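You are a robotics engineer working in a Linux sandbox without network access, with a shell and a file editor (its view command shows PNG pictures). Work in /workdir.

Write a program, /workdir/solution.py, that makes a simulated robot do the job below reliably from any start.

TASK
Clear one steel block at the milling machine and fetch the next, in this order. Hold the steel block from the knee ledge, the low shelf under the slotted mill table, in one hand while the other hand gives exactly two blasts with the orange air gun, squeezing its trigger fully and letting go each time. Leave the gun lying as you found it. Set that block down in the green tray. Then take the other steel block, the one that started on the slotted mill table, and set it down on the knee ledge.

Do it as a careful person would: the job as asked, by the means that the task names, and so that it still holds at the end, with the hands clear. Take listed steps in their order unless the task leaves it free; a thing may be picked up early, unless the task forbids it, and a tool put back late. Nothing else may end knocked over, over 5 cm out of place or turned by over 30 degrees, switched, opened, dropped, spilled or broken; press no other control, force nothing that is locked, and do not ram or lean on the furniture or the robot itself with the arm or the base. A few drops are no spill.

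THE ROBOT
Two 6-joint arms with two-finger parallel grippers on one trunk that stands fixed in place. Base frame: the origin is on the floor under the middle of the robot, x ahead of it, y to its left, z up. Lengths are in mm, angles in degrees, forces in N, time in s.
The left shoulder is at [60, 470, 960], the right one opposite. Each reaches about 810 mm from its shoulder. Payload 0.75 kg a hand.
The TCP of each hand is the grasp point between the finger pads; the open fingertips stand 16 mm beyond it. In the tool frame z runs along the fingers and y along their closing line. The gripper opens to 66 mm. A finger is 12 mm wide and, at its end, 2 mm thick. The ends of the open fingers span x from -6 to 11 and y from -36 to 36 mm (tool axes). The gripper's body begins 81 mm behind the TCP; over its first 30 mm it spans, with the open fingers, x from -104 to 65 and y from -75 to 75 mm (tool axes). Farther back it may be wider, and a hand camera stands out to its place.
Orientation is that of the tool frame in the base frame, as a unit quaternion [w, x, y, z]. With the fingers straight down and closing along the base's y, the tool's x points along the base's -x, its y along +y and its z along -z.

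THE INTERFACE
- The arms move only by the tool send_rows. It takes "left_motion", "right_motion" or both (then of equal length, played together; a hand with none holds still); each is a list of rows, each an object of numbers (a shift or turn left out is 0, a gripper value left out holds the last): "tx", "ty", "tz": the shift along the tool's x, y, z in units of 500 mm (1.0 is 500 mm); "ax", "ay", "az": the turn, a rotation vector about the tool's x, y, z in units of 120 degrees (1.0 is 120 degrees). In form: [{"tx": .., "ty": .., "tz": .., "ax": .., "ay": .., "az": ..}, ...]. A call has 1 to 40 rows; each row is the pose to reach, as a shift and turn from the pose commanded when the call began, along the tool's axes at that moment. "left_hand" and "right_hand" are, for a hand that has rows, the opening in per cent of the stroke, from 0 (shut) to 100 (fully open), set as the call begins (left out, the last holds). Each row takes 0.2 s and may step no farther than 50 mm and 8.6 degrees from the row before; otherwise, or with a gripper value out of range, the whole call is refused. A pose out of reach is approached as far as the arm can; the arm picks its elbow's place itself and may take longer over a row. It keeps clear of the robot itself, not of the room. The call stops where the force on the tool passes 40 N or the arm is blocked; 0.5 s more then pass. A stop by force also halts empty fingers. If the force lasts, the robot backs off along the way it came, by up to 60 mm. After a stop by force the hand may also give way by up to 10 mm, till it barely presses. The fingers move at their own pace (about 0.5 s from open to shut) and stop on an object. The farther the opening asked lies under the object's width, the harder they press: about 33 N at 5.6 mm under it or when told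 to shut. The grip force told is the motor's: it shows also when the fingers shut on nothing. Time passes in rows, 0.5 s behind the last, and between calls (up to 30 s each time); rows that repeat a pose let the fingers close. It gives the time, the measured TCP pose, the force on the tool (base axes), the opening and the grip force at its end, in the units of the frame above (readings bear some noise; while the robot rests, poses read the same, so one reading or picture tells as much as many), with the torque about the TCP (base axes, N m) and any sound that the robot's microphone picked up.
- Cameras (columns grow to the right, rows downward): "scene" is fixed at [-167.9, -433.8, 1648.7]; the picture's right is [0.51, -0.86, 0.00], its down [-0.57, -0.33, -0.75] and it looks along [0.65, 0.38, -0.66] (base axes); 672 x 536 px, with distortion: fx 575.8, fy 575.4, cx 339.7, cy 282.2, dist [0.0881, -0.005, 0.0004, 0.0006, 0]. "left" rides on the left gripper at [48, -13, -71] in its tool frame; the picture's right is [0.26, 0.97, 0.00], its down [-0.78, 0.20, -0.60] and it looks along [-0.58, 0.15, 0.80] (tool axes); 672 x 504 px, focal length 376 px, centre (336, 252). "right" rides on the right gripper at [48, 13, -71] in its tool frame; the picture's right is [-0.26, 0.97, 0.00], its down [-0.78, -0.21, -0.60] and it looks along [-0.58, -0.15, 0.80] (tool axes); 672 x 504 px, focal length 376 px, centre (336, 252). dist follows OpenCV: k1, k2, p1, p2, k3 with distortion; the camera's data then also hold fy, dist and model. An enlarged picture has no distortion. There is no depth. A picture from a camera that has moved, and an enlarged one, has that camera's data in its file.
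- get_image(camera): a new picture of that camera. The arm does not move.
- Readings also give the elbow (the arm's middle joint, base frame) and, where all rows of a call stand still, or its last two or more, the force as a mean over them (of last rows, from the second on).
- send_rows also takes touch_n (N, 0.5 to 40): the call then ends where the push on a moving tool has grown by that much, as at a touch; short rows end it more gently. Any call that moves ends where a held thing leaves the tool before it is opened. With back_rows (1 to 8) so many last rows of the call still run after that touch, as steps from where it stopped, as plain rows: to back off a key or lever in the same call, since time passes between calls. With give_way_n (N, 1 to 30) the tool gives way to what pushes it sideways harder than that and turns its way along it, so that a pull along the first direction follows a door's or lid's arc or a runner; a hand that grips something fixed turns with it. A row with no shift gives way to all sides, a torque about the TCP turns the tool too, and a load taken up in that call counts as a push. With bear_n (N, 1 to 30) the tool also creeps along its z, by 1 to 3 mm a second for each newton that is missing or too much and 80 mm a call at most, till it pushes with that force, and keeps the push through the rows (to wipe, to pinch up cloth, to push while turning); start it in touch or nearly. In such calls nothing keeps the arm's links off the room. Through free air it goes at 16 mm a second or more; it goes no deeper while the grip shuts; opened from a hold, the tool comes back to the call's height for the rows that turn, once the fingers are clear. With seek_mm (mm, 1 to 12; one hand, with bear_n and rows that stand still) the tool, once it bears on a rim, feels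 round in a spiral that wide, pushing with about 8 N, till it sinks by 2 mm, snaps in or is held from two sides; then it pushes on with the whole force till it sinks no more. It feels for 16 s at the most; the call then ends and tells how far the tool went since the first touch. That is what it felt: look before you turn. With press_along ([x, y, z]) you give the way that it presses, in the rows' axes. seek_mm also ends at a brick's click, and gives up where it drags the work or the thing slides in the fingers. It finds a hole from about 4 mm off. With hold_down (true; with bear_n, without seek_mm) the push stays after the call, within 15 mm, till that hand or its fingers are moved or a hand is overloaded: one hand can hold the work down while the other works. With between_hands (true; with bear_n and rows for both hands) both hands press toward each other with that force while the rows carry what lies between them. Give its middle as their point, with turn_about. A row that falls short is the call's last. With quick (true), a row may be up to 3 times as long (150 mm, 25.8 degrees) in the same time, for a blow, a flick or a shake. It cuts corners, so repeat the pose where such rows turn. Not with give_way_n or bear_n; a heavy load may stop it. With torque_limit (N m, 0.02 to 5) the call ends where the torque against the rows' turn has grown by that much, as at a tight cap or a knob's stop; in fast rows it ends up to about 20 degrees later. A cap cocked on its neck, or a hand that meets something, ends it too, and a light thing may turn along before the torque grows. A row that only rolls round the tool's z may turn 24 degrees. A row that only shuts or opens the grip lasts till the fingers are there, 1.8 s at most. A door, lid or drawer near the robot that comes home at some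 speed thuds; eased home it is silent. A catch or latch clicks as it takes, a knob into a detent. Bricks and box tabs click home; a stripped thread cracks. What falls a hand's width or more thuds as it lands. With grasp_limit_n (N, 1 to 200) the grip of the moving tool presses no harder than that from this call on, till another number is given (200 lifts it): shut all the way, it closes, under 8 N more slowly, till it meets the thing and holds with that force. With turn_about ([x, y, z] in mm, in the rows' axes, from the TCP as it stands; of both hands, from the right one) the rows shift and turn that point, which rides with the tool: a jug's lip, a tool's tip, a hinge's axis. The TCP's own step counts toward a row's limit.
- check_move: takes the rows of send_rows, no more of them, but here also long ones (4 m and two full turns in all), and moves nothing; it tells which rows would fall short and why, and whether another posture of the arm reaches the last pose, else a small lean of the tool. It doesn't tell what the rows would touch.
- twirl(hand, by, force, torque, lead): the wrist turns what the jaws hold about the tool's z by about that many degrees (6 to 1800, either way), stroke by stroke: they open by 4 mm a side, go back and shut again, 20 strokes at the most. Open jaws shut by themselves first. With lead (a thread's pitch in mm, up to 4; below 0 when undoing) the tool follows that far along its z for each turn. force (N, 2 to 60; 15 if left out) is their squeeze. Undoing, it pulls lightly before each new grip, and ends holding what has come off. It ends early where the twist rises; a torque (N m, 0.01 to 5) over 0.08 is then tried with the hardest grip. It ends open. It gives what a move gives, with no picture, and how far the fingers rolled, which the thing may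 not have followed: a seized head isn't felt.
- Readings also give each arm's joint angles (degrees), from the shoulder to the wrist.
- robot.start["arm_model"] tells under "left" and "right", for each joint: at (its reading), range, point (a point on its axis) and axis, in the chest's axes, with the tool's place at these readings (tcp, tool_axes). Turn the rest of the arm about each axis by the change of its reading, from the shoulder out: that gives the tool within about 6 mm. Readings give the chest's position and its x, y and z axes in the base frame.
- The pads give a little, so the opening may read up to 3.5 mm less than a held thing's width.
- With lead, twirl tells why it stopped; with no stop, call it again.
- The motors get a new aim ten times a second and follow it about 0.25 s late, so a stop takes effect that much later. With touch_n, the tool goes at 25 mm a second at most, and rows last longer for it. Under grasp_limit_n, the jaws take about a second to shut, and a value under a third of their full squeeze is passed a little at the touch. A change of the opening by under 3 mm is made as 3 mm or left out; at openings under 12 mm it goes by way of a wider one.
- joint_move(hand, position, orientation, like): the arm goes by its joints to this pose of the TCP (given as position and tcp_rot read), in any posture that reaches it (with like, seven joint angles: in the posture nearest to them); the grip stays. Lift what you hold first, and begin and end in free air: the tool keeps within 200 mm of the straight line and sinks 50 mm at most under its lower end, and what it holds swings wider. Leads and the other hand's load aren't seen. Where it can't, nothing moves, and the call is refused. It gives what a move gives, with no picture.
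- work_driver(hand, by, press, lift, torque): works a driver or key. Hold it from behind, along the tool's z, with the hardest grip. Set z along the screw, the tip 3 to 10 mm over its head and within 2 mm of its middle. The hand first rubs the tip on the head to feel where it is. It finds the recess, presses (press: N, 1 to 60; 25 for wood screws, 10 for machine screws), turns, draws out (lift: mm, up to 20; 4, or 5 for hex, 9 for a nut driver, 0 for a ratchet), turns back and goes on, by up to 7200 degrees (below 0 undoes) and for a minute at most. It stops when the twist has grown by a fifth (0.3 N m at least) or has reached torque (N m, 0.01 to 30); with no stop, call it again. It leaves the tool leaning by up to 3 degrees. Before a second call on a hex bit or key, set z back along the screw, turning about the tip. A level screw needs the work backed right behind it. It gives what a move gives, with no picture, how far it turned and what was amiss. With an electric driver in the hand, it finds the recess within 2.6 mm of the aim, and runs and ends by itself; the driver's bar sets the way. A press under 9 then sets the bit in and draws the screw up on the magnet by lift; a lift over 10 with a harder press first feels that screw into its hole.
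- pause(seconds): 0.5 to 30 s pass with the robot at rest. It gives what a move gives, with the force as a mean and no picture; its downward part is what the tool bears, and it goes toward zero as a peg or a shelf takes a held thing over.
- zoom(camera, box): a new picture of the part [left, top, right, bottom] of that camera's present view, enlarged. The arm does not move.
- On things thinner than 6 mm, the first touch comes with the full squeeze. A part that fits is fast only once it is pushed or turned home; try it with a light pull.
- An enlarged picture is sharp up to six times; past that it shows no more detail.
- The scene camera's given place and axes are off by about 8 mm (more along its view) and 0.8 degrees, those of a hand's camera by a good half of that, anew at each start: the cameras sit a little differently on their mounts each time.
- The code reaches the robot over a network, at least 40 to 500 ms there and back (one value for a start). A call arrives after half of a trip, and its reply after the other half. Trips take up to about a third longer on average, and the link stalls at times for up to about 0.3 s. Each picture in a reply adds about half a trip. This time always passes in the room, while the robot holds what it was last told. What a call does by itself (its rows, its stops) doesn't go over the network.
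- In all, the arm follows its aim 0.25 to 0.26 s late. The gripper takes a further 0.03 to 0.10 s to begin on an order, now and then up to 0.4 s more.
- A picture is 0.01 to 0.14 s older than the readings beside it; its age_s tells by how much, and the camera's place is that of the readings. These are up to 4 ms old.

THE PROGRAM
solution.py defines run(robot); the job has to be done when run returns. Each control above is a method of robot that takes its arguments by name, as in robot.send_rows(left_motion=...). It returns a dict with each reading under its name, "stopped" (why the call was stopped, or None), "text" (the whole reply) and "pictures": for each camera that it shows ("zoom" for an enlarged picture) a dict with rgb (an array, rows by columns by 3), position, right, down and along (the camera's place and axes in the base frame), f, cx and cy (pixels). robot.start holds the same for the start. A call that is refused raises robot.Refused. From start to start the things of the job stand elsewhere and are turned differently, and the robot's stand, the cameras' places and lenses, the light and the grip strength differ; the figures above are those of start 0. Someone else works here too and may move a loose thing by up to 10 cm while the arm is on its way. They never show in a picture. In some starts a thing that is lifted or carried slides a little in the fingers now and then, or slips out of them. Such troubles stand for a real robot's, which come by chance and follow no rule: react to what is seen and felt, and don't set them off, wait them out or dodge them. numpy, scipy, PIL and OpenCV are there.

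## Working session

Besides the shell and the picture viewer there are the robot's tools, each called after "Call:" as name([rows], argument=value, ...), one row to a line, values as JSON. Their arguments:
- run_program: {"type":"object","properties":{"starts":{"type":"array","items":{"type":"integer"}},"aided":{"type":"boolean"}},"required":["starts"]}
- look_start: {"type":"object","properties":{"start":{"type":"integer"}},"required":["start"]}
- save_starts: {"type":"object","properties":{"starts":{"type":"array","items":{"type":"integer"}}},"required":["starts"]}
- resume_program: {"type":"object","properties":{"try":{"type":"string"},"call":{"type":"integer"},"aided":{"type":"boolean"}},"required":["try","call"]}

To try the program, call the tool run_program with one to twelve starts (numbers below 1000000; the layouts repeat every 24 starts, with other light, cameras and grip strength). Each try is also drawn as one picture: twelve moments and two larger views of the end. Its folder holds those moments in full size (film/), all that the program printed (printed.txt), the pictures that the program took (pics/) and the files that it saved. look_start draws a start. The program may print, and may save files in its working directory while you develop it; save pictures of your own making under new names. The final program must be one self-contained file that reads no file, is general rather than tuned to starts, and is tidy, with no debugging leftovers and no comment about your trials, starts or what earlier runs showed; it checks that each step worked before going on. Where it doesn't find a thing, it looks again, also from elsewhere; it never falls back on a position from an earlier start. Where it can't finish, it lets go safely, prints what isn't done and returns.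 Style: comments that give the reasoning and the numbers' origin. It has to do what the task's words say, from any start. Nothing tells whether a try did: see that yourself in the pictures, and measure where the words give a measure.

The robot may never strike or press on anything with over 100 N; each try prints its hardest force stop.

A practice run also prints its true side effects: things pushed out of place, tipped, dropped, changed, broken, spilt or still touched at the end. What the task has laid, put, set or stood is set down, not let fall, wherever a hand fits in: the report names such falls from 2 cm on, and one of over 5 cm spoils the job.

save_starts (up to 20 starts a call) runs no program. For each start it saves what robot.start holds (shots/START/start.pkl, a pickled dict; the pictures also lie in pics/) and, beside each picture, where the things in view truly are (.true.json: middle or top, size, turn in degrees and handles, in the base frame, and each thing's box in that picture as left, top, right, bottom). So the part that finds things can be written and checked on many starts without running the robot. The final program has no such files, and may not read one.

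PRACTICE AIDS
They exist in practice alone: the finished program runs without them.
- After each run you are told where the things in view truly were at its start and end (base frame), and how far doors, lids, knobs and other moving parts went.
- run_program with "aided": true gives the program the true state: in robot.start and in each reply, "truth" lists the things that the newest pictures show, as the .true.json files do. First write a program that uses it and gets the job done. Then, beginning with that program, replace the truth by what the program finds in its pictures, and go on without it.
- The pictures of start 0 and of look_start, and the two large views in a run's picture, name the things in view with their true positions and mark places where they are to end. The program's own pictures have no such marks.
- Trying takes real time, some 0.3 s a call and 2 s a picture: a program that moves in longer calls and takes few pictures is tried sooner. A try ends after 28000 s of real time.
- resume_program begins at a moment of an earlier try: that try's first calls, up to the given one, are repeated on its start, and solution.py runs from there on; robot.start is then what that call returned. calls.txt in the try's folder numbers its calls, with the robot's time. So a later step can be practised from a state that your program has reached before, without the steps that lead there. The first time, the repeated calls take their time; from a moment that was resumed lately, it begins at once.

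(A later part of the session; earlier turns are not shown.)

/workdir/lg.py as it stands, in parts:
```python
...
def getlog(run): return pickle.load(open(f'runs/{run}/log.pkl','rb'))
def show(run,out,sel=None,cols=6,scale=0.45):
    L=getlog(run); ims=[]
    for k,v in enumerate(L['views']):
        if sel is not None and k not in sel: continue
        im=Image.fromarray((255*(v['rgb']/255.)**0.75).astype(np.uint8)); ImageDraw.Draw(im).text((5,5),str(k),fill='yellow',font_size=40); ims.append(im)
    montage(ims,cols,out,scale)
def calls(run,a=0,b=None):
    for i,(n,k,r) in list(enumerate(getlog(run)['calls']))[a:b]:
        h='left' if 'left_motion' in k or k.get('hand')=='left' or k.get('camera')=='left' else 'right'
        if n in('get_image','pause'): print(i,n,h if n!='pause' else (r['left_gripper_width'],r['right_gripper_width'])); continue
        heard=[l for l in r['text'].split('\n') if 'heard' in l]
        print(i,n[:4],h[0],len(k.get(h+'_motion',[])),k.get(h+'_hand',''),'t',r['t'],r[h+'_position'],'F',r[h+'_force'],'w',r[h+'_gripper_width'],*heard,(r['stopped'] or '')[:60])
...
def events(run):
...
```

Call:
run_program(starts=[120,127,143,137,122,124,131,138])

```text
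start 120: the program ran to its end; ended at 396 s after 138 calls; force stops 0; side effects: none; picture: runs/016_start120/film.png
truly, at the start (base frame, mm): half-chamfered steel block middle [392.0, 65.0, 746.0], turned -76.0 degrees; orange air gun trigger middle [417.0, -134.0, 738.0], turned to -0.0 degrees (shut 0.0, open 14.0); green tray top [560.0, 206.0, 942.0], turned -91.0 degrees; raw steel block middle [636.0, -374.0, 958.0], turned -77.0 degrees; mill knee ledge top [400.0, -75.0, 728.0], turned -90.0 degrees; spindle middle [625.0, -70.0, 1168.0], turned to 0.0 degrees (shut 0.0, open 360.0); quill lock lever middle [593.0, -198.0, 1332.0], turned to 0.0 degrees (shut 0.0, open 80.0); table lock lever middle [470.0, 65.0, 815.0], turned to 0.0 degrees (shut 0.0, open 70.0); green tray middle [560.0, 206.0, 954.0], turned -90.0 degrees; saddle lock lever middle [463.0, -272.0, 805.0], turned to 0.0 degrees (shut 0.0, open 70.0); quill middle [625.0, -70.0, 1292.0], slid to -0.0 (shut 0.0, open 60.0); mill table middle [599.0, -46.0, 911.0], slid to 0.0 (shut -60.0, open 60.0); air blow gun middle [402.0, -101.0, 739.0], turned -94.0 degrees; flat file middle [631.0, -476.0, 947.0], turned -94.0 degrees
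truly, at the end (base frame, mm): half-chamfered steel block middle [562.0, 208.0, 962.0], turned -90.0 degrees; orange air gun trigger middle [414.0, -138.0, 738.0], turned to -0.0 degrees (shut 0.0, open 14.0); green tray top [560.0, 206.0, 942.0], turned -91.0 degrees; flat file middle [631.0, -476.0, 947.0], turned -94.0 degrees; green tray middle [560.0, 206.0, 954.0], turned -90.0 degrees; saddle lock lever middle [463.0, -272.0, 805.0], turned to 0.0 degrees (shut 0.0, open 70.0); right table handwheel middle [578.0, -586.0, 858.0], turned to 0.0 degrees (shut 0.0, open 360.0); quill lock lever middle [593.0, -198.0, 1332.0], turned to 0.0 degrees (shut 0.0, open 80.0)
truly, parts that move: orange air gun trigger turns from 0 (shut) to 14 (open) degrees: -0 at the start, -0 to 14 on the way, -0 at the end; spindle turns from 0 (shut) to 360 (open) degrees: 0 at the start, 0 to 0 on the way, 0 at the end; quill lock lever turns from 0 (shut) to 80 (open) degrees: 0 at the start, 0 to 0 on the way, 0 at the end; table lock lever turns from 0 (shut) to 70 (open) degrees: 0 at the start, 0 to 0 on the way, 0 at the end; saddle lock lever turns from 0 (shut) to 70 (open) degrees: 0 at the start, 0 to 0 on the way, 0 at the end; quill slides from 0 (shut) to 60 (open) mm: -0 at the start, -0 to -0 on the way, -0 at the end; mill table slides from -60 (shut) to 60 (open) mm: 0 at the start, 0 to 0 on the way, 0 at the end; left table handwheel turns from 0 (shut) to 360 (open) degrees: 0 at the start, 0 to 0 on the way, 0 at the end
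the left arm stopped in row 9 (left hand): the held thing left the tool; the commanded pose is now the measured one
the block from the ledge is not in the left hand
Done.

start 127: the program ran to its end; ended at 321 s after 122 calls; force stops 0; side effects: none; picture: runs/016_start127/film.png
truly, at the start (base frame, mm): half-chamfered steel block middle [385.0, -25.0, 746.0], turned -74.0 degrees; orange air gun trigger middle [417.0, -234.0, 738.0], turned to -0.0 degrees (shut 0.0, open 14.0); green tray top [560.0, 105.0, 942.0], turned -91.0 degrees; raw steel block middle [623.0, -333.0, 958.0], turned -55.0 degrees; mill knee ledge top [400.0, -175.0, 728.0], turned -90.0 degrees; quill lock lever middle [593.0, -298.0, 1332.0], turned to 0.0 degrees (shut 0.0, open 80.0); left table handwheel middle [558.0, 385.0, 873.0], turned to 0.0 degrees (shut 0.0, open 360.0); spindle middle [625.0, -170.0, 1168.0], turned to 0.0 degrees (shut 0.0, open 360.0); flat file middle [631.0, -576.0, 947.0], turned -94.0 degrees; saddle lock lever middle [463.0, -372.0, 805.0], turned to 0.0 degrees (shut 0.0, open 70.0); mains switch middle [458.0, -225.0, 1422.0], turned to 90.0 degrees (shut 0.0, open 90.0); quill middle [625.0, -170.0, 1292.0], slid to -0.0 (shut 0.0, open 60.0); mill table middle [599.0, -146.0, 911.0], slid to 0.0 (shut -60.0, open 60.0); air blow gun middle [402.0, -201.0, 739.0], turned -94.0 degrees; green tray middle [560.0, 105.0, 954.0], turned -90.0 degrees; saddle middle [615.0, -175.0, 806.0], slid to 0.0 (shut -20.0, open 40.0)
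truly, at the end (base frame, mm): half-chamfered steel block middle [559.0, 105.0, 962.0], turned -110.0 degrees; orange air gun trigger middle [417.0, -237.0, 738.0], turned to -0.0 degrees (shut 0.0, open 14.0); green tray top [560.0, 105.0, 942.0], turned -91.0 degrees; raw steel block middle [398.0, -32.0, 746.0], turned -20.0 degrees; mill knee ledge top [400.0, -175.0, 728.0], turned -90.0 degrees; flat file middle [631.0, -576.0, 947.0], turned -94.0 degrees; saddle lock lever middle [463.0, -372.0, 805.0], turned to 0.0 degrees (shut 0.0, open 70.0); left table handwheel middle [558.0, 385.0, 873.0], turned to 0.0 degrees (shut 0.0, open 360.0); quill lock lever middle [593.0, -298.0, 1332.0], turned to 0.0 degrees (shut 0.0, open 80.0); mains switch middle [458.0, -225.0, 1422.0], turned to 90.0 degrees (shut 0.0, open 90.0); spindle middle [625.0, -170.0, 1168.0], turned to 0.0 degrees (shut 0.0, open 360.0); air blow gun middle [402.0, -204.0, 739.0], turned -93.0 degrees; green tray middle [560.0, 105.0, 954.0], turned -90.0 degrees
truly, parts that move: orange air gun trigger turns from 0 (shut) to 14 (open) degrees: -0 at the start, -0 to 14 on the way, -0 at the end; quill lock lever turns from 0 (shut) to 80 (open) degrees: 0 at the start, 0 to 0 on the way, 0 at the end; left table handwheel turns from 0 (shut) to 360 (open) degrees: 0 at the start, 0 to 0 on the way, 0 at the end; spindle turns from 0 (shut) to 360 (open) degrees: 0 at the start, 0 to 0 on the way, 0 at the end; saddle lock lever turns from 0 (shut) to 70 (open) degrees: 0 at the start, 0 to 0 on the way, 0 at the end; mains switch turns from 0 (shut) to 90 (open) degrees: 90 at the start, 90 to 90 on the way, 90 at the end; quill slides from 0 (shut) to 60 (open) mm: -0 at the start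, -0 to -0 on the way, -0 at the end; mill table slides from -60 (shut) to 60 (open) mm: 0 at the start, 0 to 0 on the way, 0 at the end
Done.

start 143: the program ran to its end; ended at 356 s after 126 calls; force stops 0; side effects: none; picture: runs/016_start143/film.png
truly, at the start (base frame, mm): half-chamfered steel block middle [423.0, 73.0, 746.0], turned 37.0 degrees; orange air gun trigger middle [417.0, -134.0, 738.0], turned to -0.0 degrees (shut 0.0, open 14.0); green tray top [560.0, 206.0, 942.0], turned -91.0 degrees; raw steel block middle [558.0, -409.0, 958.0], turned -9.0 degrees; mill knee ledge top [400.0, -75.0, 728.0], turned -90.0 degrees; green tray middle [560.0, 206.0, 954.0], turned -90.0 degrees; spindle middle [625.0, -70.0, 1168.0], turned to 0.0 degrees (shut 0.0, open 360.0); table lock lever middle [470.0, 65.0, 815.0], turned to 0.0 degrees (shut 0.0, open 70.0); quill lock lever middle [593.0, -198.0, 1332.0], turned to 0.0 degrees (shut 0.0, open 80.0); saddle lock lever middle [463.0, -272.0, 805.0], turned to 0.0 degrees (shut 0.0, open 70.0); quill middle [625.0, -70.0, 1292.0], slid to -0.0 (shut 0.0, open 60.0); mill table middle [599.0, -46.0, 911.0], slid to 0.0 (shut -60.0, open 60.0); air blow gun middle [402.0, -101.0, 739.0], turned -94.0 degrees; flat file middle [631.0, -476.0, 947.0], turned -94.0 degrees
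truly, at the end (base frame, mm): half-chamfered steel block middle [565.0, 204.0, 962.0], turned 87.0 degrees; orange air gun trigger middle [415.0, -137.0, 738.0], turned to -0.0 degrees (shut 0.0, open 14.0); green tray top [560.0, 206.0, 942.0], turned -91.0 degrees; flat file middle [631.0, -476.0, 947.0], turned -94.0 degrees; left table handwheel middle [558.0, 486.0, 873.0], turned to 0.0 degrees (shut 0.0, open 360.0); green tray middle [560.0, 206.0, 954.0], turned -90.0 degrees; saddle lock lever middle [463.0, -272.0, 805.0], turned to 0.0 degrees (shut 0.0, open 70.0); right table handwheel middle [578.0, -586.0, 858.0], turned to 0.0 degrees (shut 0.0, open 360.0); quill lock lever middle [593.0, -198.0, 1332.0], turned to 0.0 degrees (shut 0.0, open 80.0)
truly, parts that move: orange air gun trigger turns from 0 (shut) to 14 (open) degrees: -0 at the start, -0 to 14 on the way, -0 at the end; spindle turns from 0 (shut) to 360 (open) degrees: 0 at the start, 0 to 0 on the way, 0 at the end; table lock lever turns from 0 (shut) to 70 (open) degrees: 0 at the start, 0 to 0 on the way, 0 at the end; quill lock lever turns from 0 (shut) to 80 (open) degrees: 0 at the start, 0 to 0 on the way, 0 at the end; saddle lock lever turns from 0 (shut) to 70 (open) degrees: 0 at the start, 0 to 0 on the way, 0 at the end; quill slides from 0 (shut) to 60 (open) mm: -0 at the start, -0 to -0 on the way, -0 at the end; mill table slides from -60 (shut) to 60 (open) mm: 0 at the start, 0 to 0 on the way, 0 at the end; left table handwheel turns from 0 (shut) to 360 (open) degrees: 0 at the start, 0 to 0 on the way, 0 at the end
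Done.

start 137: the program ran to its end; ended at 316 s after 121 calls; force stops 0; side effects: none; picture: runs/016_start137/film.png
truly, at the start (base frame, mm): half-chamfered steel block middle [406.0, 69.0, 746.0], turned -23.0 degrees; orange air gun trigger middle [417.0, -134.0, 738.0], turned to -0.0 degrees (shut 0.0, open 14.0); green tray top [560.0, 205.0, 942.0], turned -91.0 degrees; raw steel block middle [561.0, -256.0, 958.0], turned -161.0 degrees; mill knee ledge top [400.0, -75.0, 728.0], turned -90.0 degrees; spindle middle [625.0, -70.0, 1168.0], turned to 0.0 degrees (shut 0.0, open 360.0); table lock lever middle [470.0, 65.0, 815.0], turned to 0.0 degrees (shut 0.0, open 70.0); green tray middle [560.0, 205.0, 954.0], turned -90.0 degrees; quill lock lever middle [593.0, -198.0, 1332.0], turned to 0.0 degrees (shut 0.0, open 80.0); saddle lock lever middle [463.0, -272.0, 805.0], turned to 0.0 degrees (shut 0.0, open 70.0); mill table middle [599.0, -46.0, 911.0], slid to 0.0 (shut -60.0, open 60.0); quill middle [625.0, -70.0, 1292.0], slid to -0.0 (shut 0.0, open 60.0); air blow gun middle [402.0, -101.0, 739.0], turned -94.0 degrees; flat file middle [631.0, -476.0, 947.0], turned -94.0 degrees
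truly, at the end (base frame, mm): half-chamfered steel block middle [560.0, 210.0, 962.0], turned 0.0 degrees; orange air gun trigger middle [415.0, -138.0, 738.0], turned to -0.0 degrees (shut 0.0, open 14.0); green tray top [560.0, 205.0, 942.0], turned -91.0 degrees; raw steel block middle [392.0, 61.0, 746.0], turned -149.0 degrees; mill knee ledge top [400.0, -75.0, 728.0], turned -90.0 degrees; flat file middle [631.0, -476.0, 947.0], turned -94.0 degrees; left table handwheel middle [558.0, 485.0, 873.0], turned to 0.0 degrees (shut 0.0, open 360.0); green tray middle [560.0, 205.0, 954.0], turned -90.0 degrees; saddle lock lever middle [463.0, -272.0, 805.0], turned to 0.0 degrees (shut 0.0, open 70.0); right table handwheel middle [578.0, -586.0, 858.0], turned to 0.0 degrees (shut 0.0, open 360.0); quill lock lever middle [593.0, -198.0, 1332.0], turned to 0.0 degrees (shut 0.0, open 80.0)
truly, parts that move: orange air gun trigger turns from 0 (shut) to 14 (open) degrees: -0 at the start, -0 to 14 on the way, -0 at the end; spindle turns from 0 (shut) to 360 (open) degrees: 0 at the start, 0 to 0 on the way, 0 at the end; table lock lever turns from 0 (shut) to 70 (open) degrees: 0 at the start, 0 to 0 on the way, 0 at the end; quill lock lever turns from 0 (shut) to 80 (open) degrees: 0 at the start, 0 to 0 on the way, 0 at the end; saddle lock lever turns from 0 (shut) to 70 (open) degrees: 0 at the start, 0 to 0 on the way, 0 at the end; mill table slides from -60 (shut) to 60 (open) mm: 0 at the start, 0 to 0 on the way, 0 at the end; quill slides from 0 (shut) to 60 (open) mm: -0 at the start, -0 to -0 on the way, -0 at the end; left table handwheel turns from 0 (shut) to 360 (open) degrees: 0 at the start, 0 to 0 on the way, 0 at the end
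Done.

start 122: the program ran to its end; ended at 327 s after 123 calls; force stops 0; side effects: none; picture: runs/016_start122/film.png
truly, at the start (base frame, mm): half-chamfered steel block middle [425.0, 69.0, 746.0], turned 59.0 degrees; orange air gun trigger middle [417.0, -134.0, 738.0], turned to -0.0 degrees (shut 0.0, open 14.0); green tray top [560.0, 205.0, 942.0], turned -91.0 degrees; raw steel block middle [685.0, -364.0, 958.0], turned 105.0 degrees; mill knee ledge top [400.0, -75.0, 728.0], turned -90.0 degrees; mains switch middle [458.0, -125.0, 1422.0], turned to 90.0 degrees (shut 0.0, open 90.0); green tray middle [560.0, 205.0, 954.0], turned -90.0 degrees; table lock lever middle [470.0, 65.0, 815.0], turned to 0.0 degrees (shut 0.0, open 70.0); quill lock lever middle [593.0, -198.0, 1332.0], turned to 0.0 degrees (shut 0.0, open 80.0); saddle lock lever middle [463.0, -272.0, 805.0], turned to 0.0 degrees (shut 0.0, open 70.0); spindle middle [625.0, -70.0, 1168.0], turned to 0.0 degrees (shut 0.0, open 360.0); mill table middle [599.0, -46.0, 911.0], slid to 0.0 (shut -60.0, open 60.0); quill middle [625.0, -70.0, 1292.0], slid to -0.0 (shut 0.0, open 60.0); air blow gun middle [402.0, -101.0, 739.0], turned -94.0 degrees; flat file middle [631.0, -476.0, 947.0], turned -94.0 degrees
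truly, at the end (base frame, mm): half-chamfered steel block middle [568.0, 209.0, 962.0], turned 90.0 degrees; orange air gun trigger middle [417.0, -137.0, 738.0], turned to -0.0 degrees (shut 0.0, open 14.0); green tray top [560.0, 205.0, 942.0], turned -91.0 degrees; raw steel block middle [399.0, 62.0, 746.0], turned 110.0 degrees; mill knee ledge top [400.0, -75.0, 728.0], turned -90.0 degrees; flat file middle [631.0, -476.0, 947.0], turned -94.0 degrees; left table handwheel middle [558.0, 485.0, 873.0], turned to 0.0 degrees (shut 0.0, open 360.0); green tray middle [560.0, 205.0, 954.0], turned -90.0 degrees; saddle lock lever middle [463.0, -272.0, 805.0], turned to 0.0 degrees (shut 0.0, open 70.0); right table handwheel middle [578.0, -586.0, 858.0], turned to 0.0 degrees (shut 0.0, open 360.0); quill lock lever middle [593.0, -198.0, 1332.0], turned to 0.0 degrees (shut 0.0, open 80.0)
truly, parts that move: orange air gun trigger turns from 0 (shut) to 14 (open) degrees: -0 at the start, -0 to 14 on the way, -0 at the end; mains switch turns from 0 (shut) to 90 (open) degrees: 90 at the start, 90 to 90 on the way, 90 at the end; table lock lever turns from 0 (shut) to 70 (open) degrees: 0 at the start, 0 to 0 on the way, 0 at the end; quill lock lever turns from 0 (shut) to 80 (open) degrees: 0 at the start, 0 to 0 on the way, 0 at the end; saddle lock lever turns from 0 (shut) to 70 (open) degrees: 0 at the start, 0 to 0 on the way, 0 at the end; spindle turns from 0 (shut) to 360 (open) degrees: 0 at the start, 0 to 0 on the way, 0 at the end; mill table slides from -60 (shut) to 60 (open) mm: 0 at the start, 0 to 0 on the way, 0 at the end; quill slides from 0 (shut) to 60 (open) mm: -0 at the start, -0 to -0 on the way, -0 at the end
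Done.

start 124: the program ran to its end; ended at 349 s after 124 calls; force stops 0; side effects: none; picture: runs/016_start124/film.png
truly, at the start (base frame, mm): half-chamfered steel block middle [443.0, 78.0, 746.0], turned 85.0 degrees; orange air gun trigger middle [417.0, -134.0, 738.0], turned to -0.0 degrees (shut 0.0, open 14.0); green tray top [560.0, 206.0, 942.0], turned -91.0 degrees; raw steel block middle [557.0, -283.0, 958.0], turned 3.0 degrees; mill knee ledge top [400.0, -75.0, 728.0], turned -90.0 degrees; mains switch middle [458.0, -125.0, 1422.0], turned to 90.0 degrees (shut 0.0, open 90.0); green tray middle [560.0, 206.0, 954.0], turned -90.0 degrees; table lock lever middle [470.0, 65.0, 815.0], turned to 0.0 degrees (shut 0.0, open 70.0); spindle middle [625.0, -70.0, 1168.0], turned to 0.0 degrees (shut 0.0, open 360.0); saddle lock lever middle [463.0, -272.0, 805.0], turned to 0.0 degrees (shut 0.0, open 70.0); mill table middle [599.0, -46.0, 911.0], slid to 0.0 (shut -60.0, open 60.0); quill middle [625.0, -70.0, 1292.0], slid to -0.0 (shut 0.0, open 60.0); air blow gun middle [402.0, -101.0, 739.0], turned -94.0 degrees; flat file middle [631.0, -476.0, 947.0], turned -94.0 degrees
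truly, at the end (base frame, mm): half-chamfered steel block middle [564.0, 207.0, 962.0], turned 90.0 degrees; orange air gun trigger middle [416.0, -138.0, 738.0], turned to -0.0 degrees (shut 0.0, open 14.0); green tray top [560.0, 206.0, 942.0], turned -91.0 degrees; raw steel block middle [394.0, 65.0, 746.0], turned 30.0 degrees; mill knee ledge top [400.0, -75.0, 728.0], turned -90.0 degrees; flat file middle [631.0, -476.0, 947.0], turned -94.0 degrees; green tray middle [560.0, 206.0, 954.0], turned -90.0 degrees; saddle lock lever middle [463.0, -272.0, 805.0], turned to 0.0 degrees (shut 0.0, open 70.0); right table handwheel middle [578.0, -586.0, 858.0], turned to 0.0 degrees (shut 0.0, open 360.0)
truly, parts that move: orange air gun trigger turns from 0 (shut) to 14 (open) degrees: -0 at the start, -0 to 14 on the way, -0 at the end; mains switch turns from 0 (shut) to 90 (open) degrees: 90 at the start, 90 to 90 on the way, 90 at the end; table lock lever turns from 0 (shut) to 70 (open) degrees: 0 at the start, 0 to 0 on the way, 0 at the end; spindle turns from 0 (shut) to 360 (open) degrees: 0 at the start, 0 to 0 on the way, 0 at the end; saddle lock lever turns from 0 (shut) to 70 (open) degrees: 0 at the start, 0 to 0 on the way, 0 at the end; mill table slides from -60 (shut) to 60 (open) mm: 0 at the start, 0 to 0 on the way, 0 at the end; quill slides from 0 (shut) to 60 (open) mm: -0 at the start, -0 to -0 on the way, -0 at the end; left table handwheel turns from 0 (shut) to 360 (open) degrees: 0 at the start, 0 to 0 on the way, 0 at the end
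Done.

start 131: the program ran to its end; ended at 340 s after 124 calls; force stops 0; side effects: none; picture: runs/016_start131/film.png
truly, at the start (base frame, mm): half-chamfered steel block middle [392.0, 65.0, 746.0], turned -76.0 degrees; orange air gun trigger middle [417.0, -134.0, 738.0], turned to -0.0 degrees (shut 0.0, open 14.0); green tray top [560.0, 205.0, 942.0], turned -91.0 degrees; raw steel block middle [625.0, -391.0, 958.0], turned -173.0 degrees; mill knee ledge top [400.0, -75.0, 728.0], turned -90.0 degrees; left table handwheel middle [558.0, 485.0, 873.0], turned to 0.0 degrees (shut 0.0, open 360.0); green tray middle [560.0, 205.0, 954.0], turned -90.0 degrees; quill lock lever middle [593.0, -198.0, 1332.0], turned to 0.0 degrees (shut 0.0, open 80.0); saddle lock lever middle [463.0, -272.0, 805.0], turned to 0.0 degrees (shut 0.0, open 70.0); spindle middle [625.0, -70.0, 1168.0], turned to 0.0 degrees (shut 0.0, open 360.0); quill middle [625.0, -70.0, 1292.0], slid to -0.0 (shut 0.0, open 60.0); air blow gun middle [402.0, -101.0, 739.0], turned -94.0 degrees; flat file middle [631.0, -476.0, 947.0], turned -94.0 degrees; mill table middle [599.0, -46.0, 911.0], slid to 0.0 (shut -60.0, open 60.0)
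truly, at the end (base frame, mm): half-chamfered steel block middle [564.0, 203.0, 962.0], turned -90.0 degrees; orange air gun trigger middle [414.0, -138.0, 738.0], turned to -0.0 degrees (shut 0.0, open 14.0); green tray top [560.0, 205.0, 942.0], turned -91.0 degrees; flat file middle [631.0, -476.0, 947.0], turned -94.0 degrees; left table handwheel middle [558.0, 485.0, 873.0], turned to 0.0 degrees (shut 0.0, open 360.0); green tray middle [560.0, 205.0, 954.0], turned -90.0 degrees; saddle lock lever middle [463.0, -272.0, 805.0], turned to 0.0 degrees (shut 0.0, open 70.0); right table handwheel middle [578.0, -586.0, 858.0], turned to 0.0 degrees (shut 0.0, open 360.0); quill lock lever middle [593.0, -198.0, 1332.0], turned to 0.0 degrees (shut 0.0, open 80.0)
truly, parts that move: orange air gun trigger turns from 0 (shut) to 14 (open) degrees: -0 at the start, -0 to 14 on the way, -0 at the end; left table handwheel turns from 0 (shut) to 360 (open) degrees: 0 at the start, 0 to 0 on the way, 0 at the end; quill lock lever turns from 0 (shut) to 80 (open) degrees: 0 at the start, 0 to 0 on the way, 0 at the end; saddle lock lever turns from 0 (shut) to 70 (open) degrees: 0 at the start, 0 to 0 on the way, 0 at the end; spindle turns from 0 (shut) to 360 (open) degrees: 0 at the start, 0 to 0 on the way, 0 at the end; quill slides from 0 (shut) to 60 (open) mm: -0 at the start, -0 to -0 on the way, -0 at the end; mill table slides from -60 (shut) to 60 (open) mm: 0 at the start, 0 to 0 on the way, 0 at the end; right table handwheel turns from 0 (shut) to 360 (open) degrees: 0 at the start, 0 to 0 on the way, 0 at the end
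Done.

start 138: the program ran to its end; ended at 350 s after 130 calls; force stops 0; side effects: none; picture: runs/016_start138/film.png
truly, at the start (base frame, mm): half-chamfered steel block middle [400.0, 71.0, 746.0], turned -73.0 degrees; orange air gun trigger middle [417.0, -134.0, 738.0], turned to -0.0 degrees (shut 0.0, open 14.0); green tray top [560.0, 205.0, 942.0], turned -91.0 degrees; raw steel block middle [693.0, -324.0, 958.0], turned -19.0 degrees; mill knee ledge top [400.0, -75.0, 728.0], turned -90.0 degrees; mains switch middle [458.0, -125.0, 1422.0], turned to 90.0 degrees (shut 0.0, open 90.0); green tray middle [560.0, 205.0, 954.0], turned -90.0 degrees; table lock lever middle [470.0, 65.0, 815.0], turned to 0.0 degrees (shut 0.0, open 70.0); spindle middle [625.0, -70.0, 1168.0], turned to 0.0 degrees (shut 0.0, open 360.0); quill lock lever middle [593.0, -198.0, 1332.0], turned to 0.0 degrees (shut 0.0, open 80.0); saddle lock lever middle [463.0, -272.0, 805.0], turned to 0.0 degrees (shut 0.0, open 70.0); mill table middle [599.0, -46.0, 911.0], slid to 0.0 (shut -60.0, open 60.0); quill middle [625.0, -70.0, 1292.0], slid to -0.0 (shut 0.0, open 60.0); speed dial middle [458.0, -125.0, 1475.0], turned to 0.0 degrees (shut -50.0, open 50.0); air blow gun middle [402.0, -101.0, 739.0], turned -94.0 degrees; flat file middle [631.0, -476.0, 947.0], turned -94.0 degrees
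truly, at the end (base frame, mm): half-chamfered steel block middle [569.0, 204.0, 962.0], turned -90.0 degrees; orange air gun trigger middle [417.0, -137.0, 738.0], turned to -0.0 degrees (shut 0.0, open 14.0); green tray top [560.0, 205.0, 942.0], turned -91.0 degrees; raw steel block middle [396.0, 65.0, 746.0], turned 30.0 degrees; mill knee ledge top [400.0, -75.0, 728.0], turned -90.0 degrees; flat file middle [631.0, -476.0, 947.0], turned -94.0 degrees; left table handwheel middle [558.0, 485.0, 873.0], turned to 0.0 degrees (shut 0.0, open 360.0); green tray middle [560.0, 205.0, 954.0], turned -90.0 degrees; saddle lock lever middle [463.0, -272.0, 805.0], turned to 0.0 degrees (shut 0.0, open 70.0); right table handwheel middle [578.0, -586.0, 858.0], turned to 0.0 degrees (shut 0.0, open 360.0); quill lock lever middle [593.0, -198.0, 1332.0], turned to 0.0 degrees (shut 0.0, open 80.0)
truly, parts that move: orange air gun trigger turns from 0 (shut) to 14 (open) degrees: -0 at the start, -0 to 14 on the way, -0 at the end; mains switch turns from 0 (shut) to 90 (open) degrees: 90 at the start, 90 to 90 on the way, 90 at the end; table lock lever turns from 0 (shut) to 70 (open) degrees: 0 at the start, 0 to 0 on the way, 0 at the end; spindle turns from 0 (shut) to 360 (open) degrees: 0 at the start, 0 to 0 on the way, 0 at the end; quill lock lever turns from 0 (shut) to 80 (open) degrees: 0 at the start, 0 to 0 on the way, 0 at the end; saddle lock lever turns from 0 (shut) to 70 (open) degrees: 0 at the start, 0 to 0 on the way, 0 at the end; mill table slides from -60 (shut) to 60 (open) mm: 0 at the start, 0 to 0 on the way, 0 at the end; quill slides from 0 (shut) to 60 (open) mm: -0 at the start, -0 to -0 on the way, -0 at the end
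Done.
```

```bash
cd /workdir && python -c "
from lg import *
L=getlog('016_start120')['calls']; i=[k for k,c in enumerate(L) if c[2].get('stopped')][0]
calls('016_start120',i-6,i+12); events('016_start120'); show('016_start120','my/v120.png',sel=range(12,40),cols=5,scale=0.45)"
```

```text
41 send l 1 0.0 t 130.4 [395.7, 72.3, 753.1] F [-6.6, 7.7, 5.9] w 41.7 
42 pause (41.7, 66.0)
43 send l 3  t 133.1 [395.8, 73.6, 770.3] F [8.2, -15.5, -5.7] w 41.9 
44 send l 1  t 134.0 [395.3, 72.9, 770.3] F [10.3, -17.8, -7.9] w 41.9 
45 send l 1  t 134.9 [394.5, 72.2, 774.2] F [9.7, -16.5, -14.7] w 41.9 
46 pause (41.9, 66.0)
47 send l 9  t 144.2 [406.1, 79.3, 787.9] F [-1.5, 4.2, -1.1] w 0.0 stopped in row 9 (left hand): the held thing left the tool; 
48 pause (0.0, 66.0)
49 pause (0.0, 66.0)
50 send l 1 84.84848484848484 t 147.9 [406.7, 78.6, 788.4] F [-0.8, 0.8, 0.2] w 56.2 
51 send l 11  t 151.3 [352.3, 92.7, 968.3] F [1.1, 0.6, -10.3] w 56.2 
52 get_image left
53 send l 11  t 182.8 [370.5, 83.6, 798.7] F [2.1, -3.4, 4.7] w 56.2 
54 get_image left
55 send l 3  t 184.8 [379.8, 86.4, 785.4] F [-7.1, 11.2, 7.7] w 56.2 
56 send l 5  t 186.5 [402.9, 78.4, 753.9] F [-8.1, 11.2, 8.0] w 56.2 
57 send l 1 0.0 t 188.1 [403.5, 78.1, 753.7] F [-7.9, 11.6, 8.8] w 41.7 
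58 pause (41.7, 66.0)
  33 machine  0.75 [348. -76.   0.] 0.0 
  33 coloured air gun 0.7 [ 403. -164.  728.] 0.0 
  33 coloured green tray 0.86 [562. 204. 940.] 0.0 
  36 block  0.88 [392.6  62.2 746. ] 13.5 
  38 block  0.88 [391.9  61.  746. ] 13.5 
  53 block  0.89 [397.   66.2 746. ] -13.5 
  55 block  0.88 [396.1  66.4 746. ] -13.5 
  67 coloured air gun 0.68 [ 403. -166.  728.] -1.5 
  71 coloured air gun 0.83 [ 403. -166.  728.] -1.5 
  83 coloured air gun 0.72 [ 399.9 -169.9  728. ] -1.5 
  91 coloured green tray 0.07 [558. 204. 940.] 0.0 
  103 block  0.85 [563.9 203.4 962. ] -0.3 
  108 block  0.71 [ 633.2 -380.8  958. ] 7.5 
  113 block  0.89 [ 633.2 -380.8  958. ] 12.0 
  135 block  0.86 [398.4  60.3 746. ] 21.8 
```

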